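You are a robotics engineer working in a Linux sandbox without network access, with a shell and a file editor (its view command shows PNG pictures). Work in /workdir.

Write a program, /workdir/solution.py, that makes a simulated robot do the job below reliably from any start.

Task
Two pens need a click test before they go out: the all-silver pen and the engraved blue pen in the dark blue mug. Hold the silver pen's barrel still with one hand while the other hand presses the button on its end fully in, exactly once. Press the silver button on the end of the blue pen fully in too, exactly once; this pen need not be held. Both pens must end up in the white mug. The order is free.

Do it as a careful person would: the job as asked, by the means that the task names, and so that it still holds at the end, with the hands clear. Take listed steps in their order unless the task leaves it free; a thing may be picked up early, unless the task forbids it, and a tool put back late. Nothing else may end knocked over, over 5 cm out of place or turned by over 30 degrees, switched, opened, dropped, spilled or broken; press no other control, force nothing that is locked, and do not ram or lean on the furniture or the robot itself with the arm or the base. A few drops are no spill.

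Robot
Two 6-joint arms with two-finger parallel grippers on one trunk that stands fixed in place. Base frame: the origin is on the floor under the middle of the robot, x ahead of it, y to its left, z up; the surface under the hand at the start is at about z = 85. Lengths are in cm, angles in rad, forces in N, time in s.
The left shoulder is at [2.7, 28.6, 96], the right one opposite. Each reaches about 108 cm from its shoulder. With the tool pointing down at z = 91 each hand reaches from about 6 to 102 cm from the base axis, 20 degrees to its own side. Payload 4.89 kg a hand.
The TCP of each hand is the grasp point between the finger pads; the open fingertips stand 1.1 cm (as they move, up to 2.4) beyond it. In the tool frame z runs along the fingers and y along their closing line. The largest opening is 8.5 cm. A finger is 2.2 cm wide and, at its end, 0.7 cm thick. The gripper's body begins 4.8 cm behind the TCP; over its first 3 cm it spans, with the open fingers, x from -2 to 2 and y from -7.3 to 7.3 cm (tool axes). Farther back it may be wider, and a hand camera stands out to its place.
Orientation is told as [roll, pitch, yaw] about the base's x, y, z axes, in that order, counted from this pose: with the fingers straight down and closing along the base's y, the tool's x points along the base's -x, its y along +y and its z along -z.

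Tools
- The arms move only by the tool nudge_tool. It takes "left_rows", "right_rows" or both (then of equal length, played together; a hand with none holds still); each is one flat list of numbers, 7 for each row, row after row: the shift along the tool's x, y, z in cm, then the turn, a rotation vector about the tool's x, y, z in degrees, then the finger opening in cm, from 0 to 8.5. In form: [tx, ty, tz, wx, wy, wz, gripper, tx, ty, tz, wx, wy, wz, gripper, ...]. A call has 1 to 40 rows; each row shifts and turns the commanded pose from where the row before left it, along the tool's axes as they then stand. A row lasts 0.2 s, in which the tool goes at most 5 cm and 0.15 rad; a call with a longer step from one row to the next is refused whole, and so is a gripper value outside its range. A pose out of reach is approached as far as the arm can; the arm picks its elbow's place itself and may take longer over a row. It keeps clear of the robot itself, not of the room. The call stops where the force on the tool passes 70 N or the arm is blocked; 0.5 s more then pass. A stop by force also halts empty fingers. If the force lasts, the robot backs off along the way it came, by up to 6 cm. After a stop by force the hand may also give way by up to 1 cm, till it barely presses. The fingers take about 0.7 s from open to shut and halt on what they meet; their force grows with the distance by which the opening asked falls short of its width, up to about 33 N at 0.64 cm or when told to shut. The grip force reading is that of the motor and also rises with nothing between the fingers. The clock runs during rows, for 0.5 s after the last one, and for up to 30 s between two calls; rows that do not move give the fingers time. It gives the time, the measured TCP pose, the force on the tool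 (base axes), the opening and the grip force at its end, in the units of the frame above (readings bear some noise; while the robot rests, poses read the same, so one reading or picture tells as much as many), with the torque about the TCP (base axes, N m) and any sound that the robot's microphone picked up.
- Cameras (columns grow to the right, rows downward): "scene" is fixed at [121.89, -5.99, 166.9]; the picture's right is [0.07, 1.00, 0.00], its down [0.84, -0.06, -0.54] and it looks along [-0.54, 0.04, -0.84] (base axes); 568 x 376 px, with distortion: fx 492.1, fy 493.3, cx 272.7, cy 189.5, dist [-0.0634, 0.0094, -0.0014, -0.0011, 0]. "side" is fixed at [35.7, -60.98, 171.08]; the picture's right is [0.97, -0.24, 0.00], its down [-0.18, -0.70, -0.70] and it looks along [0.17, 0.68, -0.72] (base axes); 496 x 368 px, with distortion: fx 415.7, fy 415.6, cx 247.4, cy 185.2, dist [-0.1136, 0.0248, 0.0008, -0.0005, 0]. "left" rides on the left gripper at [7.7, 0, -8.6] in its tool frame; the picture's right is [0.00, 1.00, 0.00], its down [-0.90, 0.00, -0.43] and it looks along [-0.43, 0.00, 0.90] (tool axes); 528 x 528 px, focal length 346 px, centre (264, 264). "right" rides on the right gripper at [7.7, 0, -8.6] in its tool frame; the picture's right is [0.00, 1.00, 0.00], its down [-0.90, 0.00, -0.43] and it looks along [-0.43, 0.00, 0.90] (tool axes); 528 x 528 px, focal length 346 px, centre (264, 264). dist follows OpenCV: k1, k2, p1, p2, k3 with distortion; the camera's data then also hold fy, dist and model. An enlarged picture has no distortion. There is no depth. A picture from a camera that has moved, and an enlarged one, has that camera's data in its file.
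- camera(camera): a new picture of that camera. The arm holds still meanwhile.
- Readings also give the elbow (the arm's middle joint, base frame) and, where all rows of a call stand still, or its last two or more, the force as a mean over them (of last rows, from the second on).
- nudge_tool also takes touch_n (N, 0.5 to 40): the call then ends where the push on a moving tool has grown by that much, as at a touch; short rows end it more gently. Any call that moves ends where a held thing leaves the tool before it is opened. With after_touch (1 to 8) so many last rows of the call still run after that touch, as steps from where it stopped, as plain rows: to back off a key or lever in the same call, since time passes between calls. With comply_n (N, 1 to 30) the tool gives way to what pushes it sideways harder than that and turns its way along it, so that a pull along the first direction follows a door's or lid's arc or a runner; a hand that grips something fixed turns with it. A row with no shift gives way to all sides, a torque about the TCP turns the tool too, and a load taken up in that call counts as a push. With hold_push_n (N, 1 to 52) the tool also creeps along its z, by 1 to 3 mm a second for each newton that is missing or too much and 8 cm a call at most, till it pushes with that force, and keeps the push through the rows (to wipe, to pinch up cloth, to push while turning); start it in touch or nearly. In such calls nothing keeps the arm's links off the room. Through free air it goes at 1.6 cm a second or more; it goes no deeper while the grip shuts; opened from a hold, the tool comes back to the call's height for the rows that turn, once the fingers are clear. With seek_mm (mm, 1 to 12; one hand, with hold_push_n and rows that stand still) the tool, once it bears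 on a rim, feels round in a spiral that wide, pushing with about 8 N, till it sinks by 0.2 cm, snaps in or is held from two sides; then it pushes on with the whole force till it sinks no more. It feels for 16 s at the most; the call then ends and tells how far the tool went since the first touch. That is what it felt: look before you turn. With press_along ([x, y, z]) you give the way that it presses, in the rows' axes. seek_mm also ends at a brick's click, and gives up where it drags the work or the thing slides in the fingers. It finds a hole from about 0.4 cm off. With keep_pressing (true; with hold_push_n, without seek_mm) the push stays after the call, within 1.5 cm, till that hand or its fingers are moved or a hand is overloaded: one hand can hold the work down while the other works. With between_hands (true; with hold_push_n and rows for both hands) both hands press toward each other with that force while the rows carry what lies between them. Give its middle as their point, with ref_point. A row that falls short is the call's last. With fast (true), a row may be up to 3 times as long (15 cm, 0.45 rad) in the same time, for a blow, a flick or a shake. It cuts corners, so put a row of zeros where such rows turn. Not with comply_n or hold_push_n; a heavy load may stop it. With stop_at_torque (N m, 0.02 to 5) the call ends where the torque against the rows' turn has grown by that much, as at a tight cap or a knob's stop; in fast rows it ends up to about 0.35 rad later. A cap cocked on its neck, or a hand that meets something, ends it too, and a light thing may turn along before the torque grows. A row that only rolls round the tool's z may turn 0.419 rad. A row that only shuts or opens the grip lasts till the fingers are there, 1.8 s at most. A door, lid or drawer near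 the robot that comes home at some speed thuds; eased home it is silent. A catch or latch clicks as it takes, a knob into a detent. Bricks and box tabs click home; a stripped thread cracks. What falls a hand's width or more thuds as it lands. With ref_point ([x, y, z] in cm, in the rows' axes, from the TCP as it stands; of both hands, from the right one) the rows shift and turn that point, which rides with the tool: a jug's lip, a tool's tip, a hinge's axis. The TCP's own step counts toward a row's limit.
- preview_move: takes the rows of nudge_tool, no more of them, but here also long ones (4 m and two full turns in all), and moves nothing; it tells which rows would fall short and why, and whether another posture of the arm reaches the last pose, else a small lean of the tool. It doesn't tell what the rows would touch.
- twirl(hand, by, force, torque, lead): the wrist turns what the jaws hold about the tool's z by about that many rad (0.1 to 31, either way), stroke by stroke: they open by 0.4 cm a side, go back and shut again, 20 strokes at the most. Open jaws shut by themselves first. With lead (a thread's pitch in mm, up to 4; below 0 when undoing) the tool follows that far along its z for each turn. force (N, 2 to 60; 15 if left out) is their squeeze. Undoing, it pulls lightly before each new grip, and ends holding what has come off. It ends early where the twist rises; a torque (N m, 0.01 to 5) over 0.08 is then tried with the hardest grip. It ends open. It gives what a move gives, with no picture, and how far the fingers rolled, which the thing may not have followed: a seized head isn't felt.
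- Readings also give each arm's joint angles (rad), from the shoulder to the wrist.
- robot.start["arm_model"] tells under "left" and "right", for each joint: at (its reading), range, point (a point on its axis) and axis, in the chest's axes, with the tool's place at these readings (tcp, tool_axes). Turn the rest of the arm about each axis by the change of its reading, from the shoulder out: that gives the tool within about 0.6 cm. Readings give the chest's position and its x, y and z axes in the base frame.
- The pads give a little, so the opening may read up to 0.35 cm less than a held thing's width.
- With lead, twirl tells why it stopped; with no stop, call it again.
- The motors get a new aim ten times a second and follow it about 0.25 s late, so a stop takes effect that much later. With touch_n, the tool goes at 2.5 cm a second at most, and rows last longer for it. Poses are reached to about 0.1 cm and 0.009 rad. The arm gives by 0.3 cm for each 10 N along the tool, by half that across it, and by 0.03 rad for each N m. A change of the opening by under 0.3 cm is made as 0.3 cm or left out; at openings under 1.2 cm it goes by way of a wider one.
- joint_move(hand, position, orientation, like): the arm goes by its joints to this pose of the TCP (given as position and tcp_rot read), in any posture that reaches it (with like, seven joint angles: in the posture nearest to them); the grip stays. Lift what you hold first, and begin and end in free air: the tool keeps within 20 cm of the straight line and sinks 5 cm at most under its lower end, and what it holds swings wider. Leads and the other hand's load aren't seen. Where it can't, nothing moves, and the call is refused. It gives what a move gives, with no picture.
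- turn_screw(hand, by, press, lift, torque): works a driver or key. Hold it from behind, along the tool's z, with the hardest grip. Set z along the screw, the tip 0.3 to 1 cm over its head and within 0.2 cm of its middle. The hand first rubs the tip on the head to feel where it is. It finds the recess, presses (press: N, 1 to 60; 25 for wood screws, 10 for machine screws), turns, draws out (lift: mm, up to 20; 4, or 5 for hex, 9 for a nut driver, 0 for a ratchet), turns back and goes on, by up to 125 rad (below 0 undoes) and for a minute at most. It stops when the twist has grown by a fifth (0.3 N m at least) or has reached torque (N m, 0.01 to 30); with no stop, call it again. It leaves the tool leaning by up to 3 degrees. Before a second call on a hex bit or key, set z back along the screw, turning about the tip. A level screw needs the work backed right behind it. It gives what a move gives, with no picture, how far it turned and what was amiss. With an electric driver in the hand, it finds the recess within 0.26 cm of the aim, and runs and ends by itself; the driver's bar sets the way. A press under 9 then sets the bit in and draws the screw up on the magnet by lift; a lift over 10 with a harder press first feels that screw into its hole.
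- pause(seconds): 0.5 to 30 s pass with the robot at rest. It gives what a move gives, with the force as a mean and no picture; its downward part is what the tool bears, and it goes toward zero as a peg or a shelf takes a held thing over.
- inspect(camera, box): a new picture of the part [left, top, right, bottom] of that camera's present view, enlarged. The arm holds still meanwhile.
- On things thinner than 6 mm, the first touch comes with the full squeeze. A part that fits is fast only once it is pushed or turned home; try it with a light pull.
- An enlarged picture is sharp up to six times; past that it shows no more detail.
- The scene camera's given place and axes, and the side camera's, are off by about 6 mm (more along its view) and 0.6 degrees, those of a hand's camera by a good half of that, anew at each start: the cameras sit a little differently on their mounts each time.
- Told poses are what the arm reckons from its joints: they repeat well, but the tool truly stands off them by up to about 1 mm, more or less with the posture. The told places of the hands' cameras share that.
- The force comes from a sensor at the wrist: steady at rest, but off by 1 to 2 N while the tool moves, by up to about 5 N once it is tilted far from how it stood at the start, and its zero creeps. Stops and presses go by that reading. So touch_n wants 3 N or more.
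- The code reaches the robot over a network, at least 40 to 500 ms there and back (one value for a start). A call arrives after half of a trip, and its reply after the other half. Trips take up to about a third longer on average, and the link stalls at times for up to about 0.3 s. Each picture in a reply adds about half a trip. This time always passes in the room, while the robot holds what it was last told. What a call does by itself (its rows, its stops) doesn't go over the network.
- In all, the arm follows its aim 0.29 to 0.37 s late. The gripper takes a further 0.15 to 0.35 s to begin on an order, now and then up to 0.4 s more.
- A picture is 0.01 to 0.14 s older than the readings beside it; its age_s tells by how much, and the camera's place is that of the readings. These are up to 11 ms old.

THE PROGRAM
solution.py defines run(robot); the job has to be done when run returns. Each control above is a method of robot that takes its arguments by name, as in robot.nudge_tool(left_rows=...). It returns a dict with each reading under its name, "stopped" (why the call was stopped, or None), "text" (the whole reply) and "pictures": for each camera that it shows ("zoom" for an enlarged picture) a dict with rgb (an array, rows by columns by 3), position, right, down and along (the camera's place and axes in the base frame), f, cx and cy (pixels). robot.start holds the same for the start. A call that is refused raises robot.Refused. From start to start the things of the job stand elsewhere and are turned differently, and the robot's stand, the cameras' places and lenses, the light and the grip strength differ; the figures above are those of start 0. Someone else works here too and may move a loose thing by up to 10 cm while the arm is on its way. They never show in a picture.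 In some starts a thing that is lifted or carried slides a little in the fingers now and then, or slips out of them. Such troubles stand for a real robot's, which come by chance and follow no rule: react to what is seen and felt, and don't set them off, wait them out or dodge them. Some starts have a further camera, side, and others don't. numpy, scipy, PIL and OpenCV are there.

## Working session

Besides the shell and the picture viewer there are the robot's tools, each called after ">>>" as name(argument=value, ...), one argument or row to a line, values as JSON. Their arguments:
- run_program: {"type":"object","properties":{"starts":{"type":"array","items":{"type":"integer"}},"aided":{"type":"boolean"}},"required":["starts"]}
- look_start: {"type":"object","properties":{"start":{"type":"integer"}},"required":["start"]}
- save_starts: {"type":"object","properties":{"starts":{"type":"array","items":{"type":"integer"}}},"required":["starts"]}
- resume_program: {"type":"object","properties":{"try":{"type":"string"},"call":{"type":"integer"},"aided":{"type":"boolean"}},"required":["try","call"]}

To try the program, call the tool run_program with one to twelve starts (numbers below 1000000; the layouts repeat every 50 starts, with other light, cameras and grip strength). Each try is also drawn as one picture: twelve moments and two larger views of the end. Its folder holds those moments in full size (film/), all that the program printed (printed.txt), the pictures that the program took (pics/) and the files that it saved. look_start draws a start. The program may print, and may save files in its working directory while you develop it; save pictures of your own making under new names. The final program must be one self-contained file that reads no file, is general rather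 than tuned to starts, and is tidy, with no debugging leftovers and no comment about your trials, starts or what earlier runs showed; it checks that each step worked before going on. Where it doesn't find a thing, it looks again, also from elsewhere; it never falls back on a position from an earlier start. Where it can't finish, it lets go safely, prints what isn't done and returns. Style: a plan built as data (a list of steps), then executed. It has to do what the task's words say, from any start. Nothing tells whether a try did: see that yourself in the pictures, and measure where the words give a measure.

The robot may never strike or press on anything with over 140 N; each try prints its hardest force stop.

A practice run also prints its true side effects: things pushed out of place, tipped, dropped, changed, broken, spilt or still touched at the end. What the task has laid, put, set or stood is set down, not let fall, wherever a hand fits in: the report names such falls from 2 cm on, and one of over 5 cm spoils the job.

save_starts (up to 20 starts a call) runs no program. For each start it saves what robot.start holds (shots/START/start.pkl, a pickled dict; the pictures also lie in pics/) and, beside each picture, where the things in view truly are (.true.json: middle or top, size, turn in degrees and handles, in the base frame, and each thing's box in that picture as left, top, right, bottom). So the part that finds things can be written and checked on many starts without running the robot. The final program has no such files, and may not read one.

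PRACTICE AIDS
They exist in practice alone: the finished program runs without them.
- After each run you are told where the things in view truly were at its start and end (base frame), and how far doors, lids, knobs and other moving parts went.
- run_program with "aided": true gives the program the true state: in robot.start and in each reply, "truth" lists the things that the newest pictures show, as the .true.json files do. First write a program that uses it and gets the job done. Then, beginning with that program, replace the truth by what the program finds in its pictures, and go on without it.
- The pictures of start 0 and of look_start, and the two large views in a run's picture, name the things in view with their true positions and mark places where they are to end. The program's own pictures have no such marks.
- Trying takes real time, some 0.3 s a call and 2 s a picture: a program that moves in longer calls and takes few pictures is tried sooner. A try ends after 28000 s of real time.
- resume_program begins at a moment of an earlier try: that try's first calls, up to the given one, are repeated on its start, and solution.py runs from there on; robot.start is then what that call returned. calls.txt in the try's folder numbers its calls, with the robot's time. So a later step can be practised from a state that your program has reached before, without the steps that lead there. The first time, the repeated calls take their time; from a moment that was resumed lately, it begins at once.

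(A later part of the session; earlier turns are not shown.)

```bash
cd /workdir/dev && cat p0_head.py p2_room.py p3_view.py
```

```text
"""Click test of two pens.

The hand cameras find the laser cell, the mugs and the pens by fitting their outlines. The blue pen is clicked where
it stands in its mug, the silver pen while the right hand holds it; each is then stood in the white mug. Lengths are
in cm. PLAN, at the end, lists the steps; each checks its own result and is tried again after trouble.
"""
from collections import namedtuple
from contextlib import contextmanager, suppress
from copy import copy
from typing import NamedTuple

import cv2
import numpy as np
from scipy import ndimage
from scipy.sparse.csgraph import dijkstra
from scipy.spatial.transform import Rotation


# ---------------------------------------------------------------- the room and paths through it

BENCH = 85.0
LAMP_HEIGHT = 1.9
Mug = namedtuple("Mug", "outer inner height base bottom")
MUGS = {"white": Mug(3.95, 3.57, 9.45, 3.95, 0.75), "blue": Mug(4.05, 3.65, 10.4, 3.55, 0.55)}
HANDLE = 3.9
PEN_LENGTH, PEN_RADIUS, BUTTON = 13.75, 0.5, 1.05
# Fixed parts of the laser cell as boxes (low corner, high corner), from the spot on the bench under its red lamp.
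FURNITURE = np.array([
    [(-49, -69.5, -6), (60.5, 99.5, 0)],            # bench
    [(-17.5, -58.5, 0), (-14.3, 11.5, 2)],          # sill
    [(-22, 10.5, 0), (-12.5, 15.5, 120)],           # left door post
    [(-22.5, 5.5, 33), (-13.5, 11.5, 55)],          # door switch
    [(-13.5, 3.5, 0), (-1.5, 13.5, 120)],           # left corner post
    [(-1.5, 3.5, 26), (22.5, 10.5, 120)],           # side hatch
    [(15.5, 3, 0), (60.5, 13.5, 120)],              # left wall
    [(-27.5, -73.5, 0), (-20.5, -61.5, 95)],        # open door, outer part
    [(-22.5, -69.5, 0), (-12.5, -56.5, 95)],        # open door, hinge part
    [(-13.5, -63.5, 0), (60.5, -55, 95)],           # right wall
    [(-12, -56.5, 43.5), (40.5, -6.5, 70)],         # beams and laser head
    [(-12.5, -56.5, 37), (7.5, -53.5, 60)],         # beam bracket
    [(-24.5, -35.5, 60), (-14.5, 11.5, 120)],       # raised front door
    [(-6.5, -55.5, 0), (5.5, -41.5, 8)],            # hoses
    [(6.5, -48.5, 0), (29.5, -38, 5)],              # rail
    [(-5, -18.6, 0), (-1.5, -11.3, 2.8)],           # rests on the pen fixture
    [(-4.5, -2.5, 0), (2, 2.5, 4.5)],               # lamp
    [(-23.5, 15.5, 0), (-2.5, 99.5, 4)],            # pen tray and desk things
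    [(0.5, 15.5, 0), (25.5, 66.5, 36)],             # control box
    [(-7.3, -23.7, 0), (0.6, -6.4, 0.7)],           # pen fixture
    [(17.6, -24, 0), (33.5, 1.5, 2.4)],             # tooling block
], float)
PLATFORMS = FURNITURE[-2:]
MAST = np.array([[(-9, -7, 70), (9, 7, 150)], [(-10, -11, 145), (13, 11, 175)], [(-12, -56, 60), (18, 56, 81)]], float)
UNEXPLORED = np.array([[(24, -200, 0), (200, 200, BENCH + 13)], [(52, -200, 0), (200, 200, 300)]], float)


def box_gaps(points, boxes):
    d = np.abs(points[..., None, :] - boxes.mean(1)) - (boxes[:, 1] - boxes[:, 0]) / 2
    return (np.linalg.norm(np.maximum(d, 0), axis=-1) + np.minimum(d.max(-1), 0)).min(-1)


def ball_gaps(centres, radii, others, other_radii):
    """Gap (pose, ball) from each ball to the nearest of the others."""
    return (np.linalg.norm(centres[:, :, None] - others[:, None], axis=-1) - other_radii).min(-1) - radii


def can_gaps(points, foot, radius, height):
    out = np.linalg.norm(points[..., :2] - foot[:2], axis=-1) - radius
    over = points[..., 2] - foot[2] - height
    return np.hypot(np.maximum(out, 0), np.maximum(over, 0)) + np.minimum(np.maximum(out, over), 0)


def wall_gaps(points, name, foot):
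    """Distance of each point from a mug's wall."""
    outer, inner, height = MUGS[name][:3]
    out = np.abs(np.linalg.norm(points[..., :2] - foot[:2], axis=-1) - (outer + inner) / 2) - (outer - inner) / 2
    return np.hypot(np.maximum(out, 0), np.maximum(points[..., 2] - foot[2] - height, 0))


class Pen(NamedTuple):
    """The end of a pen's button, the way from there toward its tip, and the mug that it stands in."""
    end: np.ndarray
    way: np.ndarray
    mug: str = None

    def at(self, distance):
        return self.end + distance * self.way

    def moved(self, place, axes):
        """This pen, told in a tool's frame, in the base frame."""
        return Pen(place + axes @ self.end, axes @ self.way)

    def seen_from(self, place, axes):
        return Pen((self.end - place) @ axes, self.way @ axes)

    def gaps(self, points):
        along = np.clip((points - self.end) @ self.way, 0, PEN_LENGTH)
        return np.linalg.norm(points - self.at(along[..., None]), axis=-1) - PEN_RADIUS


class Room:
    """What the arms must keep clear of: the furniture, once the cell is found, and the mugs."""

    def __init__(self):
        self.origin = None
        self.axes = np.eye(3)
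        self.mugs = {}
        self.filled = {"blue"}

    def local(self, points):
        return (points - self.origin) @ self.axes

    def world(self, points):
        return np.asarray(points, float) @ self.axes.T + self.origin

    def ground(self, spots):
        """Height of what a pen would lie on at these spots (x, y)."""
        spots = ((spots - self.origin[:2]) @ self.axes[:2, :2])[:, None]
        over = ((spots > PLATFORMS[:, 0, :2]) & (spots < PLATFORMS[:, 1, :2])).all(-1)
        return BENCH + (over * PLATFORMS[:, 1, 2]).max(-1)

    def gaps(self, points, close=False, handle=HANDLE):
        """Distance of each point from the nearest obstacle.

        A mug counts with a ring that its handle may fill and, unless close, with the pens that it holds."""
        gaps = box_gaps(points, MAST)
        if self.origin is None:
            return np.minimum(gaps, box_gaps(points, UNEXPLORED))
        gaps = np.minimum(gaps, box_gaps(self.local(points), FURNITURE))
        for name, foot in self.mugs.items():
            outer, _, height = MUGS[name][:3]
            pens = name in self.filled and not close
            gaps = np.minimum(gaps, can_gaps(points, foot, outer + 1.5 * pens, height + 3 * pens))
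            gaps = np.minimum(gaps, can_gaps(points, foot, outer + handle, height - 1.2))
        return gaps


def joint_distance(a, b):
    return np.linalg.norm((a - b) * [3, 3, 2, 1.2, 1.2, 0.6], axis=-1)


def find_route(clearance, start, goal, margin, hints):
    """Joint-space corners of a short path that keeps the margin (a lazy roadmap with these hints), or None."""
    ends = np.array([start, goal])
    at_ends = clearance(ends) - 0.3

    def spare(q):
        return clearance(q) - np.minimum(margin, (at_ends + 4 * joint_distance(q[:, None], ends)).min(1))

    def free(a, b):
        return spare(np.linspace(a, b, int(joint_distance(a, b) / 0.07) + 2)).min() >= 0

    if free(start, goal):
        return [start, goal]
    rng = np.random.default_rng(0)
    for spread in (0.15, 0.3, 0.5):
        mix = np.clip(rng.uniform(-0.2, 1.2, (500, 1)), 0, 1)
        nodes = np.clip(start + mix * (goal - start) + rng.normal(0, spread, (500, 6)), JOINT_LOW, JOINT_HIGH)
        nodes = np.vstack([hints, nodes])
        nodes = np.vstack([ends, nodes[spare(nodes) > 0.2][:120]])
        cost = joint_distance(nodes[:, None], nodes) + 0.15
        checked = set()
        for _ in range(250):
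            before = dijkstra(cost, indices=0, return_predecessors=True)[1]
            if before[1] < 0:
                break
            path = [1]
            while path[-1] != 0:
                path.append(before[path[-1]])
            for a, b in zip(path, path[1:]):
                if (a, b) not in checked and not free(nodes[a], nodes[b]):
                    cost[a, b] = cost[b, a] = 0
                    break
                checked.add((a, b))
            else:
                return list(nodes[path[::-1]])
    return None
# ---------------------------------------------------------------- pictures

MOUNT = np.array([7.7, 0.0, -8.6])
GAZE = np.array([-0.43, 0.0, 0.903])


class View:
    """One picture of a hand camera, in which outlines of known shapes can be scored."""

    def __init__(self, picture, position, robot_balls=(np.zeros((0, 3)), np.zeros(0))):
        self.rgb = np.asarray(picture["rgb"], np.float32)
        self.position = position
        self.axes = np.array([picture["right"], picture["down"], picture["along"]], float)
        self.f, self.centre = picture["f"], np.array([picture["cx"], picture["cy"]])
        self.depth = self.depth_to(*robot_balls)
        self.tensors = {}

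    def depth_to(self, centres, radii):
        """How far each pixel sees before it meets one of these balls."""
        height, width = self.rgb.shape[:2]
        v, u = np.mgrid[2:height:4, 2:width:4]
        centres = centres - self.position
        distance = np.linalg.norm(centres, axis=1)
        around = distance > radii + 0.5
        hit = self.rays(np.stack([u, v], axis=-1)) @ centres[around].T > np.sqrt((distance ** 2 - radii ** 2)[around])
        depth = np.where(hit, distance[around], 999).min(-1, initial=999).astype(np.float32)
        return cv2.resize(depth, (width, height), interpolation=cv2.INTER_NEAREST)

    def without(self, pen):
        """This view with a pen blanked out."""
        view = copy(self)
        blank = self.depth_to(pen.at(np.linspace(0.2, 12.5, 50)[:, None]), np.full(50, 0.62)) < 999
        view.depth, view.tensors = np.where(blank, 0, self.depth), {}
        return view

    def changes(self, before, offset):
        """What has changed since an earlier view from the same place, as seen from that place plus an offset."""
        view = copy(self)
        view.rgb = 120 * (self.rgb + 20) / (before.rgb + 20) - 20
        view.position, view.depth, view.tensors = self.position + offset, np.minimum(self.depth, before.depth), {}
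        return view

    def rays(self, pixels):
        flat = (np.asarray(pixels, float) - self.centre) / self.f
        return unit(flat @ self.axes[:2] + self.axes[2])

    def on_level(self, pixels, z):
        rays = self.rays(pixels)
        return self.position + rays * (z - self.position[2]) / rays[..., 2:]

    def project(self, points):
        local = (points - self.position) @ self.axes.T
        return local[..., :2] * self.f / np.maximum(local[..., 2:], 1e-3) + self.centre

    @staticmethod
    def sample(image, pixels):
        flat = np.clip(pixels.reshape(-1, 2) - 0.5, -9, 9000).astype(np.float32)
        padded = np.resize(flat, (len(flat) // 1024 + 1, 1024, 2))
        values = cv2.remap(image, padded, None, cv2.INTER_LINEAR)
        return values.reshape(-1, *image.shape[2:])[:len(flat)].reshape(pixels.shape[:-1] + image.shape[2:])

    def colour(self, points):
        return self.sample(self.rgb, self.project(points))

    def shows(self, points):
        return self.sample(self.depth, self.project(points)) > np.linalg.norm(points - self.position, axis=-1)

    def tensor(self, points, slack):
        """Edge strength (0 to 1) by doubled direction, and the free depth, blurred by slack cm at the points."""
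        distance = np.linalg.norm(points.reshape(-1, 3)[::37].mean(0) - self.position)
        blur = 1.4 ** np.round(np.log(max(slack * self.f / distance, 0.9)) / np.log(1.4))
        if blur not in self.tensors:
            image = cv2.GaussianBlur(np.log(self.rgb + 20), (0, 0), blur)
            gx, gy = (cv2.Sobel(image, cv2.CV_32F, *d, scale=blur / 8) for d in ((1, 0), (0, 1)))
            xx, yy, xy = (gx * gx).mean(2), (gy * gy).mean(2), (gx * gy).mean(2)
            size = np.sqrt(xx + yy) + 1e-6
            nearby = cv2.dilate(size, np.ones((2 * int(blur + 0.5) + 1,) * 2))
            scale = 1 / (size * (nearby + 0.015 + 2 * np.median(size)))
            self.tensors[blur] = np.dstack([(xx - yy) * scale, 2 * xy * scale, self.depth]).astype(np.float32)
        return self.tensors[blur]

    def edges(self, points, tangents, slack):
        """How well edges run through the points along the tangents (within slack cm), and which points show."""
        pixels = self.project(points)
        way = self.project(points + 0.05 * tangents) - pixels
        dx, dy = way[..., 0], way[..., 1]
        t = self.sample(self.tensor(points, slack), pixels)
        support = (t[..., 0] * (dy * dy - dx * dx) - 2 * t[..., 1] * dx * dy) / (dx * dx + dy * dy + 1e-9)
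        return support, t[..., 2] ** 2 > ((points - self.position) ** 2).sum(-1)


def match(views, outline, slack):
    """Mean edge support, per guess, of outline(view) = (points, tangents, weights, in sight).

    Neighbouring points form pairs that count most when both have support. An edge at a point of negative weight
    counts against the guess. Parts out of sight count as a quarter of their weight without support."""
    support = weight = 0.0
    for view in views:
        points, tangents, weights, in_sight = outline(view)
        edges, free = view.edges(points, tangents, slack)
        free = free & in_sight
        partner = np.arange(edges.shape[-1]) ^ 1
        edges = np.where(free[:, partner], edges + 0.5 * np.minimum(edges[:, partner] - edges, 0), edges)
        support = support + (np.where(weights < 0, np.maximum(edges, 0), edges) * free * weights).sum(-1)
        weight = weight + ((0.75 * free + 0.25) * np.maximum(weights, 0)).sum(-1)
    return support / (weight + 1e-6)


def climb(score, guess, spread, slack, finest):
    """Improves a guess by clouds of trials that shrink onto the best; score(trials, slack) rates them.

    Gives the guess and its rating."""
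    rng = np.random.default_rng(0)
    guess, cloud = np.asarray(guess, float), np.diag(np.square(spread))
    for shrink in 0.85 ** np.arange(16):
        trials = guess + rng.normal(size=(70 * len(guess), len(guess))) @ np.linalg.cholesky(cloud).T
        trials[0] = guess
        best = trials[np.argsort(-score(trials, max(finest, slack * shrink)))[:4 * len(guess)]]
        cloud = 0.4 * cloud + 0.6 * (best - guess).T @ (best - guess) / len(best)
        guess = best[:5].mean(0)
    return guess, float(score(guess[None], finest)[0])


def best_of(score, trials, spread, slack, finest, count=5):
    """Rates all trials coarsely and refines the best few that lie apart. Gives (guess, rating), best first."""
    ratings = np.concatenate([score(part, slack) for part in np.array_split(trials, len(trials) // 4000 + 1)])
    found = []
    while len(found) < count and ratings.max() > -1:
        top = trials[np.argmax(ratings)]
        ratings[(np.abs(trials - top) <= 4 * np.asarray(spread)).all(1)] = -1
        found.append(climb(score, top, spread, slack, finest))
    return sorted(found, key=lambda pair: -pair[1])


def segments(pairs, spacing):
    """Points and tangents along straight edges."""
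    points, tangents = [], []
    for a, b in np.asarray(pairs, float):
        count = 2 * max(1, int(np.linalg.norm(b - a) / spacing / 2))
        points += list(a + (b - a) * (np.arange(count)[:, None] + 0.5) / count)
        tangents += [unit(b - a)] * count
    return np.array(points), np.array(tangents)


def camera_mount(picture, axes, opening):
    """Where a hand camera really sits in the tool frame, from where the pads of its open fingers show."""
    near, far, root, pairs = FINGER_HALF, -1.0, -2.62, []
    for side in (-1, 1):
        pad, inner, outer = side * (opening / 2 + np.array([-0.015, 0.205, 0.685]))
        pairs += [((near, y, root), (near, y, 0.8)) for y in (inner, outer)]
        pairs += [((x, inner, z), (x, outer, z)) for x, z in ((near, root), (near, 0.8), (0.71, root))] * 3
        pairs += [((far, pad, root), (far, pad, 0.7)), ((-0.6, pad, 1.08), (0.7, pad, 1.08))]
    points, tangents = segments(pairs, 0.3)
    view = View(picture, np.zeros(3))

    def score(mounts, slack):
        moved = (points - mounts[:, None]) @ axes.T
        return match([view], lambda _: (moved, tangents @ axes.T, 1.0, True), slack)

    trials = MOUNT + grid(*[np.arange(-1.05, 1.1, 0.15)] * 3)
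    return best_of(score, trials, [0.12] * 3, 0.1, 0.03, 2)[0]
```

```bash
cd /workdir/dev && cat p5_find.py
```

```text
# ---------------------------------------------------------------- finding things

# Edges of the pen fixture, its rests, the tooling block and the sill, in the room's own frame.
LANDMARKS = ([((x, -23.7, 0.7), (x, -6.4, 0.7)) for x in (-7.25, 0.55)]
             + [((-7.25, y, 0.7), (0.55, y, 0.7)) for y in (-23.7, -6.4)] * 2
             + [((-4.6, y, 1), (-2, y, 1)) for y in (-18.5, -17.1, -12.8, -11.4)] * 2
             + [((17.6, -24, 0), (17.6, 1.5, 0))] + [((18, y, 2.4), (30, y, 2.4)) for y in (-24, 1.5)]
             + [((x, -35, 2), (x, 0, 2)) for x in (-17.5, -14.8)])
# A pen's outline as (distance from the button's end, radius, weight): along its sides, and round its steps.
PEN_SIDES = np.array([(s, 0.24, 1.5) for s in (0.15, 0.4, 0.65, 0.9)]
                     + [(s, PEN_RADIUS, 1) for s in (1.3, 1.6, *np.arange(2, 12, 0.8))]
                     + [(12.5, 0.28, 1.5), (12.9, 0.22, 1.5), (13.3, 0.16, 1.5), (13.6, 0.11, 1)]
                     + [(s, radius, -2.5) for s in (-0.5, 14.3) for radius in (0.2, PEN_RADIUS)])
PEN_STEPS = np.array([(0, 0.24, 2.5), (0, -0.24, 2.5), (1.1, 0.45, 1.5), (1.38, 0.45, 1.5), (12.25, 0.33, 2.5),
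                      (PEN_LENGTH, 0.05, 1)])

# A lying pen from above as (distance from the button's end, offset sideways, weights of contrast, darkness, glint).
CONE = 12.8
STREAK = np.array([(s, side, 1 / 40, 0, 0) for s in np.arange(1.5, 12.5, 0.55) for side in (-0.25, 0.25)]
                  + [(s, side, -1 / 30, 0, 0) for s in np.arange(0.5, 14, 1.0) for side in (-1.4, 1.4)]
                  + [(s, side, 0.015, 0, 0.07) for s in (0.15, 0.5, 0.85) for side in (-0.13, 0.13)]
                  + [(s, side, 0, 0, -0.08) for s in (0.3, 0.7) for side in (-0.55, 0.55)]
                  + [(s, 0, 0.04, 0.12, 0.05) for s in (12.5, 12.85, 13.2)]
                  + [(s, 0, -0.12, -0.08, 0) for s in (14.4, 15.0)] + [(s, 0, -0.06, 0, -0.1) for s in (-0.4, -1.2)])
# A pen's silhouette as (distance from the button's end, offset sideways, weight).
SILHOUETTE = np.array([(s, side, 0.025) for s in np.arange(1.3, 12, 0.55) for side in (-0.27, 0.27)]
                      + [(s, side, -0.04) for s in np.arange(1.3, 12, 1.1) for side in (-0.85, 0.85)]
                      + [(s, 0, 0.08) for s in (0.2, 0.5, 0.8, 12.5, 12.9, 13.3)]
                      + [(s, side, -0.06) for s in (0.5, 13) for side in (-0.55, 0.55)]
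                      + [(s, 0, -0.15) for s in (-0.35, 14.05)])
# The silver pen's clip and the blue pen's dots as (from, to, half width, contrast lengthwise 0 or crosswise 1).
MARKS = {"silver": (1.8, 5.6, 0.8, 1), "blue": (9.4, 11.4, 0.35, 0)}
# The least ratings at which a fit counts as found.
CELL_RATING, STANDING_RATING, LYING_RATING, HELD_RATING = 0.22, 0.28, 0.95, 0.33


def find_cell(view):
    """Origin and axes of the room from its red lamp and the edges round it, or None."""
    red, green, blue = np.moveaxis(cv2.GaussianBlur(view.rgb, (0, 0), 0.8), -1, 0)
    labels, count = ndimage.label((red > 130) & (red > 1.6 * green) & (red > 1.5 * blue))
    points, tangents = segments(LANDMARKS, 1.2)
    found = []

    def score(trials, slack):
        back = rolled(np.eye(3), -np.degrees(trials[:, 2]))
        origins = np.column_stack([trials[:, :2], np.full(len(trials), BENCH)])
        return match([view], lambda _: (points @ back + origins[:, None], tangents @ back, 1.0, True), slack)

    for label in range(1, count + 1):
        pixels = np.argwhere(labels == label)[:, ::-1] + 0.5
        lamp = view.on_level(pixels.mean(0), BENCH + LAMP_HEIGHT)
        if 0.25 < len(pixels) * (np.linalg.norm(lamp - view.position) / view.f) ** 2 < 8 and 60 < lamp[0] < 110:
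            trials = [*lamp[:2], 0] + grid(*[np.arange(-1.5, 1.6, 0.3)] * 2, np.arange(-0.3, 0.31, 0.015))
            found += best_of(score, trials, [0.3, 0.3, 0.015], 0.25, 0.15, 2)
    guess, rating = max(found, key=lambda pair: pair[1], default=(None, 0))
    NOTE("cell", guess, rating, sorted(r for _, r in found)[-4:])
    return None if rating < CELL_RATING else (np.array([*guess[:2], BENCH]), rolled(np.eye(3), np.degrees(guess[2])))


def mug_outline(name, spots):
    outer, inner, height, base, _ = MUGS[name]
    turns = np.arange(0, 2 * np.pi, np.pi / 10)
    out, around = (np.column_stack([np.cos(turns + t), np.sin(turns + t), 0 * turns]) for t in (0, np.pi / 2))
    rims = np.vstack([outer * out, inner * out]) + height * UP
    share = np.linspace(0.15, 0.9, 5)[:, None]
    radii, taper = base + (outer - base) * share, (outer - base) / height
    feet = np.column_stack([spots, np.full(len(spots), BENCH)])[:, None]

    def outline(view):
        to_eye = (view.position - feet) * [1, 1, 0]
        near = np.minimum((base + taper * (view.position[2] - BENCH)) / np.linalg.norm(to_eye, axis=-1)[..., None], 1)
        front, side = near * unit(to_eye), np.sqrt(1 - near ** 2) * np.cross(UP, unit(to_eye))
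        walls = [feet + radii * (front + s * side) + share * height * UP for s in (-1, 1)]
        return np.hstack([feet + rims, *walls]), np.vstack([around, around, [UP] * 10]), 1.0, True

    return outline


def find_mug(view, name, spots, least):
    """The foot of the named mug, looked for at these spots (x, y), or None."""
    height = MUGS[name].height
    spots = spots[view.shows(np.column_stack([spots, np.full(len(spots), BENCH + height)]))]
    if not len(spots):
        return None
    for spot, rating in best_of(lambda trials, slack: match([view], mug_outline(name, trials), slack),
                                spots, [0.4, 0.4], 0.3, 0.07, 4):
        wall = mug_outline(name, spot[None])(view)[0][0, 20:40] - 1.5 * UP
        colours = view.colour(wall)[view.shows(wall), :2]
        pale = colours.size and np.median(colours) > 0.42 * np.median(view.rgb)
        NOTE("mug", name, spot, rating, pale)
        if rating > least and pale == (name == "white"):
            return np.array([*spot, BENCH])
    return None


def refine_mug(views, name, foot):
    spots = foot[:2] + grid(*[np.arange(-0.9, 1, 0.1)] * 2)
    spot, _ = best_of(lambda trials, slack: match(views, mug_outline(name, trials), slack),
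                      spots, [0.06, 0.06], 0.07, 0.05, 3)[0]
    return np.array([*spot, BENCH])


def past_mugs(points, eye, mugs):
    """Which points the eye can see past the walls of these mugs."""
    ray, clear = eye - points, True
    for name, foot in mugs.items():
        inner, height = MUGS[name][1:3]
        out = points[..., :2] - foot[:2]
        a, b, c = (ray[..., :2] ** 2).sum(-1), (out * ray[..., :2]).sum(-1), (out ** 2).sum(-1) - inner ** 2
        t = (-b - np.sign(c) * np.sqrt(np.maximum(b * b - a * c, 0))) / a
        clear = clear & ((b * b < a * c) | (t < 0) | (points[..., 2] + t * ray[..., 2] > BENCH + height))
    return clear


def pen_outline(ends, ways, mugs, length=PEN_LENGTH):
    """Outline of the first length cm of pens, given by their buttons' ends and their ways toward the tip."""
    sides, steps = (np.repeat(table[table[:, 0] < length], 2, axis=0) for table in (PEN_SIDES, PEN_STEPS))
    s, radius, weights = np.vstack([sides, steps]).T[..., None]
    bearing = np.concatenate([np.resize([-np.pi / 2, np.pi / 2], len(sides)), np.resize([-0.4, 0.4], len(steps))])
    cos, sin, lengthwise = np.cos(bearing)[:, None], np.sin(bearing)[:, None], np.arange(len(s))[:, None] < len(sides)
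    ends, ways = ends[:, None], ways[:, None]

    def outline(view):
        side = unit(np.cross(ways, view.position - ends))
        front = np.cross(side, ways)
        points = ends + s * ways + radius * (cos * front + sin * side)
        tangents = np.where(lengthwise, ways, cos * side - sin * front)
        return points, tangents, weights[:, 0], past_mugs(points, view.position, mugs)

    return outline


def pen_kind(views, pen, mugs):
    """Tells the two pens apart by the barrel's colour."""
    colours = []
    for view in views:
        side = unit(np.cross(pen.way, view.position - pen.end))
        along, across = grid(np.linspace(1.6, 11.5, 30), (-0.3, -0.15, 0, 0.15, 0.3)).T[..., None]
        points = pen.at(along) + across * side
        colours += list(view.colour(points)[view.shows(points) & past_mugs(points, view.position, mugs)] + 6)
    if len(colours) < 15:
        return None
    red, _, blue = np.transpose(colours)
    NOTE("kind", np.percentile(blue / red, 60))
    return "blue" if np.percentile(blue / red, 60) > 1.45 else "silver"


def refine_pen(views, pen, mugs, shift, tilt, doubt=lambda ends, ways: 0.0):
    """Fits a pen to the views, from a guess that is good to about shift cm and tilt rad. Gives pen and rating."""
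    sides = aim(pen.way, np.roll(pen.way, 1) + 0.01).T[:2]
    length = 8 if pen.mug else PEN_LENGTH

    def poses(trials):
        ways = unit(pen.way + trials[:, 3:] @ sides)
        return pen.at(2) + trials[:, :3] - 2 * ways, ways

    def score(trials, slack):
        return match(views, pen_outline(*poses(trials), mugs, length), slack) - doubt(*poses(trials))

    guess, rating = climb(score, np.zeros(5), [shift] * 3 + [tilt] * 2, 0.15, 0.035)
    ends, ways = poses(guess[None])
    return Pen(ends[0], ways[0], pen.mug), rating


def fit_standing(views, name, mugs):
    """The pen that shows best in the named mug, and its rating.

    It has to stand on the bottom and lean on the rim, and its chrome button has to glint in each view."""
    foot, (_, inner, height, _, bottom) = mugs[name], MUGS[name]
    glints = [streak_picture(view, apart(view.position, foot + height * UP))[..., 2].copy() for view in views]

    def poses(trials):
        tips = foot + np.column_stack([trials[:, :2], np.full(len(trials), bottom)])
        rims = foot + height * UP + (inner - 0.56 + trials[:, 3:]) * heading(np.degrees(trials[:, 2]))
        return tips + PEN_LENGTH * unit(rims - tips), unit(tips - rims)

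    def doubt(ends, ways):
        tips = ends + PEN_LENGTH * ways - foot
        rims = tips + ways * (height - tips[:, 2:]) / ways[:, 2:]
        button = ends[:, None] + np.linspace(0.2, 1.4, 5)[:, None] * ways[:, None]
        shown = np.hstack([view.shows(button) for view in views])
        dull = 0.35 - np.hstack([view.sample(glint, view.project(button)) for view, glint in zip(views, glints)])
        return (0.2 * (tips[:, 2] - bottom) ** 2 + 0.1 * (np.hypot(*rims.T[:2]) - inner + 0.56) ** 2
                + 0.1 * np.maximum(np.hypot(*tips.T[:2]) - inner, 0) ** 2
                + ((np.maximum(dull, 0) * shown).sum(1) + 0.03) / (shown.sum(1) + 0.1))

    def score(trials, slack):
        return (match(views, pen_outline(*poses(trials), mugs, 8), slack) - doubt(*poses(trials))
                - np.maximum(np.hypot(*trials.T[:2]) - inner, 0))

    trials = grid(*[np.arange(-3.3, 3.4, 0.6)] * 2, np.arange(0, 2 * np.pi, 0.05), (-0.35, 0, 0.35))
    fits = []
    for guess, _ in best_of(score, trials[np.hypot(*trials.T[:2]) < inner], [0.5, 0.5, 0.05, 0.15], 0.17, 0.1, 7):
        ends, ways = poses(guess[None])
        fits.append(refine_pen(views, Pen(ends[0], ways[0], name), mugs, 0.2, 0.04, doubt))
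    return max(fits, key=lambda pair: pair[1])


def find_standing(views, kinds, name, mugs):
    """The pens of these kinds that stand in the named mug, by kind."""
    pens = {}
    for _ in range(2):
        pen, rating = fit_standing(views, name, mugs)
        NOTE("standing", name, pen, rating)
        if rating < STANDING_RATING:
            break
        pens.setdefault(pen_kind(views, pen, mugs), pen)
        if set(kinds) <= set(pens):
            break
        views = [view.without(pen) for view in views]
    return {kind: pens[kind] for kind in kinds if kind in pens}


def mark_contrast(view, pen, kind):
    """How much more contrast the barrel shows where its telltale mark should be than at the mirrored place."""
    first, last, half_width, direction = MARKS[kind]
    side = unit(np.cross(pen.way, view.position - pen.end))
    along, across = np.linspace(first, last, 20)[:, None, None], np.linspace(-half_width, half_width, 25)[:, None]
    here, mirrored = (np.abs(np.diff(np.log(view.colour(pen.at(s) + across * side).mean(-1) + 20), axis=direction))
                      for s in (along, PEN_LENGTH - along))
    return np.log((here.mean() + 1e-3) / (mirrored.mean() + 1e-3))


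def overlay(view, layers, table, ends, ways, lenience=0.0):
    """Weighted sum, per pen, of picture layers at the table's spots (along, sideways, a weight for each layer)."""
    sides = unit(np.cross(ways, view.position - ends))
    points = ends[:, None] + table[:, :1] * ways[:, None] + table[:, 1:2] * sides[:, None]
    values = view.sample(layers, view.project(points)).reshape(len(ends), len(table), -1)
    shown, weights = view.shows(points), np.maximum(table[:, 2], 0)
    share = shown @ weights / weights.sum()
    return (values * table[:, 2:] * shown[..., None]).sum((1, 2)) / (1 - lenience * (1 - share))


def streak_picture(view, distance):
    """Per pixel, how much things of a pen's width differ from their ground, are darker than it, and glint."""
    scale = view.f / distance
    image = 95 * np.log(cv2.GaussianBlur(view.rgb, (0, 0), 0.04 * scale) / 20 + 1)
    odd = image - cv2.medianBlur(image.astype(np.uint8), 2 * int(1.5 * scale) + 1) - 0.5
    fine = image - cv2.GaussianBlur(image, (0, 0), 0.15 * scale)
    busy, dark, glint = (cv2.GaussianBlur(layer.mean(2), (0, 0), 0.12 * scale)
                         for layer in (np.abs(odd), -odd, np.abs(fine)))
    usual = 3 * np.median(busy)
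    return np.dstack([busy / (busy + usual) - 0.25, dark / (np.abs(dark) + 4 * usual), glint / (glint + 10)])


def find_lying(view, kind, room, middle, radius):
    """The pen of this kind that lies within radius cm of the middle, or None."""
    streaks = streak_picture(view, np.linalg.norm(middle - view.position))

    def poses(trials):
        ways = np.column_stack([np.cos(trials[:, 2]), np.sin(trials[:, 2]), np.zeros(len(trials))])
        levels = room.ground(trials[:, :2] - 6 * ways[:, :2]) + PEN_RADIUS
        return np.column_stack([trials[:, :2], levels]) - CONE * ways, ways

    def streak(trials):
        ends, ways = poses(trials)
        crowded = np.clip(2 - box_gaps(room.local(ends + 6 * ways), FURNITURE[1:]), 0, 1)
        return overlay(view, streaks, STREAK, ends, ways) - 0.25 * crowded

    def score(trials, slack):
        return streak(trials) + match([view], pen_outline(*poses(trials), room.mugs), slack)

    spots = middle[:2] + grid(*[np.arange(-radius - 6, radius + 6, 0.3)] * 2)
    spots = np.column_stack([spots, room.ground(spots) + PEN_RADIUS])
    spots = spots[(view.sample(streaks, view.project(spots))[:, 0] > 0.25) & view.shows(spots)]
    spots, turns = spots[room.gaps(spots, True, 0) > -0.5, :2], np.arange(0, 2 * np.pi, 0.05)
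    trials = np.column_stack([np.repeat(spots, len(turns), axis=0), np.tile(turns, len(spots))])
    ends, ways = poses(trials)
    trials = trials[np.linalg.norm(ends + 7 * ways - middle, axis=1) < radius]
    if not len(trials):
        return None
    coarse = best_of(lambda rows, _: streak(rows), trials, [0.25, 0.25, 0.03], 0, 0, 7)
    guesses = np.array([guess for guess, _ in coarse])
    ends, ways = poses(guesses)
    flipped = np.column_stack([(ends + (PEN_LENGTH - CONE) * ways)[:, :2], guesses[:, 2] + np.pi])
    found = []
    for guess in np.vstack([guesses, flipped]):
        guess, rating = climb(score, guess, [0.15, 0.15, 0.012], 0.1, 0.04)
        pen = Pen(*(rows[0] for rows in poses(guess[None])), None)
        free = room.gaps(pen.at(np.arange(1, 13)[:, None]), True, 0).min() > -0.9
        rating += (0.3 if kind == "blue" else 0.15) * np.clip(mark_contrast(view, pen, kind), -1, 1)
        NOTE("lying", pen, rating, streak(guess[None])[0], mark_contrast(view, pen, kind), free)
        if rating > LYING_RATING and free and pen_kind([view], pen, room.mugs) == kind:
            found.append((rating, pen))
    return max(found, key=lambda pair: pair[0], default=(0, None))[1]


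def find_held(views, pen, pinch, axes):
    """Fits a held pen that may have slid, or swung about the tool's closing line at the pinch, from the given pose."""
    (back, aside, offset, own), closing = views, axes[:, 1]
    pair = [back.changes(aside, 0), back.changes(aside, offset)]
    change = cv2.GaussianBlur(np.log(pair[0].rgb / 120 + 1 / 6), (0, 0), 1.2)
    change = cv2.medianBlur(np.abs(change - np.median(change, axis=(0, 1))).mean(2), 5)
    change = change / (change + 0.015 + 2 * np.median(change))
    swing = np.cross(closing, pen.way)

    def poses(trials):
        ways = pen.way * np.cos(trials[:, 2:]) + swing * np.sin(trials[:, 2:])
        return pinch + trials[:, 1:2] * swing + (trials[:, :1] - (pinch - pen.end) @ pen.way) * ways, ways

    def silhouette(ends, ways):
        return sum(overlay(view, change, SILHOUETTE, ends, ways, 0.85) for view in pair) / 2

    def doubt(ends, ways):
        askew = 0.3 * ((ends - pinch) @ closing) ** 2 + 10 * (ways @ closing) ** 2
        return askew + (ways @ axes[:, 2] < -0.75) - 0.5 * silhouette(ends, ways)

    trials = grid(np.arange(-4, 4.1, 0.25), np.arange(-1.5, 1.6, 0.25), np.arange(-1.5, 1.51, 0.03))
    trials = trials[poses(trials)[1] @ axes[:, 2] > -0.7]
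    guesses, fits = [np.zeros(3)], []
    for limits, count in (((2, 1.5, 0.6), 2), (9, 3)):
        guesses += [guess for guess, _ in best_of(lambda trials, _: silhouette(*poses(trials)),
                                                  trials[(abs(trials) < limits).all(1)], [0.2, 0.2, 0.03], 0, 0, count)]
    for guess in guesses:
        ends, ways = poses(guess + grid(np.arange(-2, 2.1, 0.1), (-0.2, 0, 0.2), [0]))
        best = np.argmax(match([*pair, own], pen_outline(ends, ways, {}), 0.1) - doubt(ends, ways))
        found, rating = refine_pen([*pair, own], Pen(ends[best], ways[best]), {}, 0.12, 0.015, doubt)
        fits.append((found, rating - min(0.2 * apart(found.way, pen.way), 0.1)))
    found, rating = max(fits, key=lambda pair: pair[1])
    NOTE("held", found, [r for _, r in fits])
    return found if rating > HELD_RATING else None
```

```bash
cd /workdir/dev && sed -n 1,290p p6_job.py
```

```text
# ---------------------------------------------------------------- the job

# Looks over the bench as (hand, spot in the room's frame, distance, compass angle, dip).
CELL_LOOKS = [("right", (-1, -25, 0), 30, 10, 75), ("right", (8, -9, 0), 32, 25, 60),
              ("right", (-4, -40, 0), 32, 0, 65), ("right", (-6, -7, 0), 30, 20, 70),
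              ("right", (10, -31, 0), 32, 0, 60)]
FRONT_LOOKS = [("right", (-33, -24, 0), 38, 0, 75), ("left", (-33, 0, 0), 38, 0, 75),
               ("right", (-33, -48, 0), 38, 0, 75), ("left", (-33, 22, 0), 40, 0, 75)]
FAR_LOOK = ("right", (6, -12, 4), 42, 25, 45)
# Pairs of looks into a mug as (distance, compass angle, dip), for each hand.
MUG_LOOKS = {"right": [[(24, -10, 55), (21, 45, 33)], [(22, 10, 35), (24, 35, 65)]],
             "left": [[(26, 0, 55), (24, -70, 27)], [(26, -20, 45), (24, -120, 32)]]}
KINDS = ("blue", "silver")
PRESS_FORCE = 8.5
PINCH = np.array([0.0, 0.0, FINGER_TIP - PEN_RADIUS])
JAWS = 2.4
HOVER = 16.0


def rim_of(name, foot):
    return foot + MUGS[name].height * UP


def finger_points(places, axes, *openings):
    """Points (pose, point, xyz) on the fingers' two narrow sides."""
    ys = [side * (opening / 2 + depth) for opening in openings for side in (-1, 1) for depth in (0, FINGER_THICK)]
    points = grid((-FINGER_HALF, FINGER_HALF), ys, np.linspace(-2.5, FINGER_TIP - 0.05, 8))
    return places[:, None] + np.einsum("nij,bj->nbi", axes, points)


def retreat(places, axes):
    """Where the hand goes after it has let go of a pen in a mug: back, then up."""
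    return places - 4 * axes[..., 2] + UP, places - 4.5 * axes[..., 2] + 8 * UP


class Job:
    """The steps of the click test, with what is known of the pens and mugs."""

    def __init__(self, robot):
        self.rig = Rig(robot)
        self.room = self.rig.room
        self.seen = {}          # where each pen was last seen
        self.in_hand = None     # the pen that was taken last
        self.clicked = set()
        self.delivered = set()
        self.counted_at = None  # where the white mug stood at the last look into it

    # ---- looking

    def calibrate(self, hand, picture):
        mount, rating = camera_mount(picture, self.rig.pose(hand)[1], self.rig.width(hand))
        NOTE("mount", hand, mount, rating)
        if rating > 0.4:
            self.rig.mount[hand] = mount
        return rating > 0.4

    def survey(self):
        """Calibrates the hand cameras and finds the cell and the white mug."""
        rig, room = self.rig, self.room
        fresh = rig.state is rig.robot.start
        for hand in OTHER:
            if not (fresh and self.calibrate(hand, rig.state["pictures"][hand])):
                self.calibrate(hand, rig.robot.camera(camera=hand)["pictures"][hand])
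        views = [rig.view(hand, picture=rig.state["pictures"][hand] if fresh else None) for hand in OTHER]
        cell = find_cell(views[0]) or find_cell(views[1])
        for hand, target, turn in (("right", (82, 5, BENCH), 25), ("left", (82, 0, BENCH), -5),
                                   ("right", (85, -12, BENCH), 10), ("right", (85, 22, BENCH), 40)):
            if cell is None:
                rig.park(OTHER[hand])
                rig.face(hand, np.array(target, float), 62, turn, 40)
                views.append(rig.view(hand))
                cell = find_cell(views[-1])
        if cell is None:
            raise Trouble("the laser cell is not to be seen")
        room.origin, room.axes = cell
        if not any(self.spot_mug(view, "white") for view in views):
            self.seek_mug("white")

    def spot_mug(self, view, name, near=None):
        """Looks for a mug in one view, round a spot or all over the free bench, and notes where it stands."""
        room = self.room
        if near is None:
            spots = room.world(grid(np.arange(-47, 20, 0.4), np.arange(-66, 30, 0.4), [0]))
        else:
            spots = near + grid(*[np.arange(-13, 13, 0.4)] * 2, [0])
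        spots = spots[box_gaps(room.local(spots + 5 * UP), FURNITURE) > 2]
        foot = find_mug(view, name, spots[:, :2], 0.34 if near is None else 0.26)
        if foot is not None:
            room.mugs[name] = foot
        return foot is not None

    def look_about(self, looks):
        """Gives a view and the spot looked at for each of these looks that a free hand can take."""
        for hand, spot, distance, turn, dip in looks:
            hand = hand if self.rig.held is None else "left"
            try:
                self.rig.park(OTHER[hand])
                self.rig.face(hand, self.room.world(spot), distance, turn, dip)
            except Unreachable:
                continue
            yield self.rig.view(hand), self.room.world(spot)

    def seek_mug(self, name):
        looks = [FAR_LOOK] + CELL_LOOKS + FRONT_LOOKS if name == "blue" else FRONT_LOOKS + [FAR_LOOK]
        if not any(self.spot_mug(view, name) for view, _ in self.look_about(looks)):
            raise Trouble(f"the {name} mug is not to be seen")

    def mug_views(self, name, hand, looks):
        """Close views into a mug, or None where it turns out to have moved."""
        rig, room, views = self.rig, self.room, []
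        if name not in room.mugs:
            self.seek_mug(name)
        rig.park(OTHER[hand])
        for distance, turn, dip in looks:
            before = room.mugs[name]
            rig.face(hand, rim_of(name, before), distance, turn, dip)
            if not self.spot_mug(rig.view(hand), name, before):
                self.seek_mug(name)
                return None
            if apart(room.mugs[name], before) > (1 if views else 5):
                return None
            views.append(rig.close_up(hand, rim_of(name, room.mugs[name]), 7.5))
        return views

    def look_in_mug(self, kinds, name, hand):
        """Notes and gives those of these pens that stand in a mug, seen from further sides if need be."""
        room, pens = self.room, {}
        for looks in MUG_LOOKS[hand]:
            if len(pens) < len(kinds):
                views = self.mug_views(name, hand, looks) or self.mug_views(name, hand, looks)
                if views is None:
                    raise Trouble(f"the {name} mug is not where it seemed")
                room.mugs[name] = refine_mug(views, name, room.mugs[name])
                pens.update(find_standing(views, [kind for kind in kinds if kind not in pens], name, room.mugs))
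        self.seen.update(pens)
        for kind in pens: TRUTH(self, kind, pens[kind])
        if name == "white":
            self.delivered, self.counted_at = self.delivered - set(kinds) | set(pens), room.mugs[name]
        if pens:
            room.filled.add(name)
        return pens

    def locate(self, kind):
        """Finds a pen that isn't held: where it was last seen or is to be expected, then everywhere else."""
        room, last = self.room, self.seen.get(kind)
        places = CELL_LOOKS + FRONT_LOOKS + ["blue", "white"]
        if last is None:
            places.sort(key=lambda place: place != kind)
        else:
            spot = room.local(last.at(PEN_LENGTH / 2)) * [1, 1, 0]
            feet = {name: room.local(foot) for name, foot in room.mugs.items()}
            places.insert(0, ("right", spot, 30, 10, 75))
            places.sort(key=lambda place: apart(feet.get(place, 99), spot) - 5 if isinstance(place, str)
                        else apart(place[1], spot))
        for place in places:
            if isinstance(place, str):
                pen = self.look_in_mug([kind], place, "right").get(kind)
            else:
                pen = next((find_lying(view, kind, room, spot, 17) for view, spot in self.look_about([place])), None)
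                if pen is not None: TRUTH(self, kind, pen)
            if pen is not None:
                self.seen[kind] = pen
                return pen
        raise Trouble(f"the {kind} pen is not to be seen")

    def confirm(self, kind, pen):
        """Checks from close by that a pen is still where it was found."""
        view = self.rig.close_up("right", pen.at(2 if pen.mug else 6), 4 if pen.mug else 9)
        if pen.mug:
            _, rating = refine_pen([view], pen, self.room.mugs, 0.15, 0.01,
                                   lambda ends, ways: 0.3 * ((ends - pen.end) ** 2).sum(1))
            NOTE("confirm", rating)
            pen = pen if rating > 0.22 else None
        else:
            pen = find_lying(view, kind, self.room, pen.at(7), 2)
        if pen is None:
            raise Trouble(f"the {kind} pen has left its place")
        return pen

    def held_views(self, pen):
        """The held pen from the left camera, in place and shifted aside, that shift, and from the right camera."""
        rig = self.rig
        place, axes = rig.pose("right")
        shifts = np.array([side * size * np.cross(axes[:, 1], pen.way) for size in (4, 2.5) for side in (1, -1)])
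        shift = shifts[rig.choose("right", place + shifts, [axes] * 4, [0, 0, 2, 2], 0.5)[0]]
        box = rig.frame("left", pen.at(7) + shift / 2, 12)
        rig.glide("right", place + shift, step=1.0)
        aside, shifted = rig.view("left", box), rig.pose("right")[0]
        rig.glide("right", place, axes, 1.0)
        return [rig.view("left", box), aside, rig.pose("right")[0] - shifted, rig.close_up("right", pen.at(1), 4)]

    def measure_held(self, along, distance):
        """Finds how the pen sits in the right hand, the left camera facing a spot along it from the side."""
        rig = self.rig
        for turn, dip in ((0, 35), (-25, 20), (25, 45)):
            place, axes = rig.pose("right")
            pen, closing = rig.held.moved(place, axes), axes[:, 1] * np.sign(axes[:, 1] @ heading(-50))
            try:
                rig.face("left", pen.at(along), distance, compass(closing) + turn, dip, 4)
                views = self.held_views(pen)
            except Unreachable:
                continue
            place, axes = rig.pose("right")
            pen = find_held(views, pen, place + axes @ PINCH, axes)
            if pen is not None:
                NOTE("slid", pen.seen_from(place, axes).end - rig.held.end, pen.seen_from(place, axes).way - rig.held.way)
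                TRUTH(self, self.in_hand, pen)
                rig.held = pen.seen_from(place, axes)
                return
        raise Trouble("the held pen is not to be seen")

    # ---- pressing

    def press(self, kind, hand, place, way):
        """Presses a button that the hand meets at the place: inward only, step by step, till it bottoms out."""
        rig = self.rig
        before, push = rig.clicks, 0.0
        try:
            with rig.returning(hand):
                rig.step(hand, 0 * way)
                rest = rig.force(hand)
                rig.line(hand, place - 0.8 * way, step=0.4, touch_n=3)
                while push < PRESS_FORCE and (rig.pose(hand)[0] - place) @ way < 1.8:
                    rig.step(hand, way * (0.2 if push < 2.5 and rig.clicks == before else 0.1))
                    push = (rest - rig.force(hand)) @ way
                    NOTE("push", push, (rig.pose(hand)[0] - place) @ way)
                TRUTH(self, kind, None)
                rig.glide(hand, place - 4 * way, step=0.6)
        finally:
            if rig.clicks > before:
                self.clicked.add(kind)
        if kind not in self.clicked:
            raise Trouble(f"the {kind} pen has not clicked")

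    def click_standing(self, kind, pen):
        """Presses the button of a pen that stands in a mug, with the side or the tips of the shut right fingers."""
        rig = self.rig
        turns, dips = grid(np.arange(-90, 121, 5), np.arange(5, 81, 5)).T
        axes = aim(heading(turns, dips), -pen.way + 0.01 * UP)
        slant = axes[..., 2] @ pen.way
        tipped = slant > 0.95
        axes[tipped] = aim(axes[tipped, :, 2], UP)
        contacts = np.where(tipped[:, None], FINGER_TIP * UP, [-FINGER_HALF, 0, 1.0])
        places = pen.end - np.einsum("nij,nj->ni", axes, contacts)
        waits = places - 3 * pen.way - 3 * axes[..., 2]
        costs = np.where(tipped, 5 + 40 * (1 - slant), np.where(abs(slant - 0.1) < 0.35, 10 * abs(slant - 0.1), np.inf))
        costs += rig.workable("right", places + 1.2 * pen.way, axes, 0) + rig.workable("right", waits, axes, 4)
        rig.grip("right", 4)
        best = rig.reach("right", waits, axes, costs, 0.3)
        self.confirm(kind, pen)
        rig.grip("right", 0)
        rig.glide("right", places[best] - 2.5 * pen.way, axes[best], 0.8)
        self.press(kind, "right", places[best], pen.way)

    def click_held(self, kind):
        """Holds the pen still in the right hand and presses its button with the left fingertips."""
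        rig = self.rig
        rig.park("left")
        xs, ys, zs, turns, dips, rolls = grid((-35, -30), (-12, -4, 4), (21, 26), (-120, -90, -60, -30), (20, 35, 50),
                                              (-60, -30, 0, 30, 60)).T
        ends, ways = np.column_stack([self.room.origin[0] + xs, ys, BENCH + zs]), heading(turns, dips)
        axes = rolled(aim(ways, -UP), rolls) @ aim(rig.held.way, UP).T
        places = ends - axes @ rig.held.end
        q = inverse("right", places, axes)
        costs = np.min([extra + sum(rig.workable("left", ends - back * ways, aim(ways, side), 0, margin, q)
                                    for back in (FINGER_TIP, FINGER_TIP + 6))
                        for side, margin, extra in ((axes[..., 1], 2.5, 0), (-axes[..., 1], 2.5, 0),
                                                    (axes[..., 2], 1.5, 2))], axis=0)
        rig.reach("right", places, axes, costs + 0.1 * zs + abs(rolls) / 60 + abs(turns + 75) / 40, 2.5)
        self.measure_held(4, 24)
        if abs(rig.held.end[0]) < FINGER_HALF + 0.8 and rig.held.end[2] < FINGER_TIP + 0.8:
            raise Trouble(f"the {kind} pen's button is between the fingers")
        pen = rig.held.moved(*rig.pose("right"))
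        axes = aim(pen.way, heading(np.arange(0, 360, 15)) @ aim(pen.way, UP).T)
        places = np.tile(pen.at(-FINGER_TIP), (len(axes), 1))
        rig.grip("left", 0)
        best = rig.reach("left", places - 5 * pen.way, axes, rig.workable("left", places + 1.2 * pen.way, axes, 0))
        self.press(kind, "left", places[best], pen.way)

    def click(self, kind):
        """Presses a pen's button once: the blue pen's as it stands in its mug, else held in the other hand."""
        if kind in self.clicked:
            return
        if self.rig.held is None:
            pen = self.locate(kind)
            if kind == "blue" and pen.mug:
                self.click_standing(kind, pen)
                return
            self.pick(kind, pen)
        with self.else_regrasp():
```

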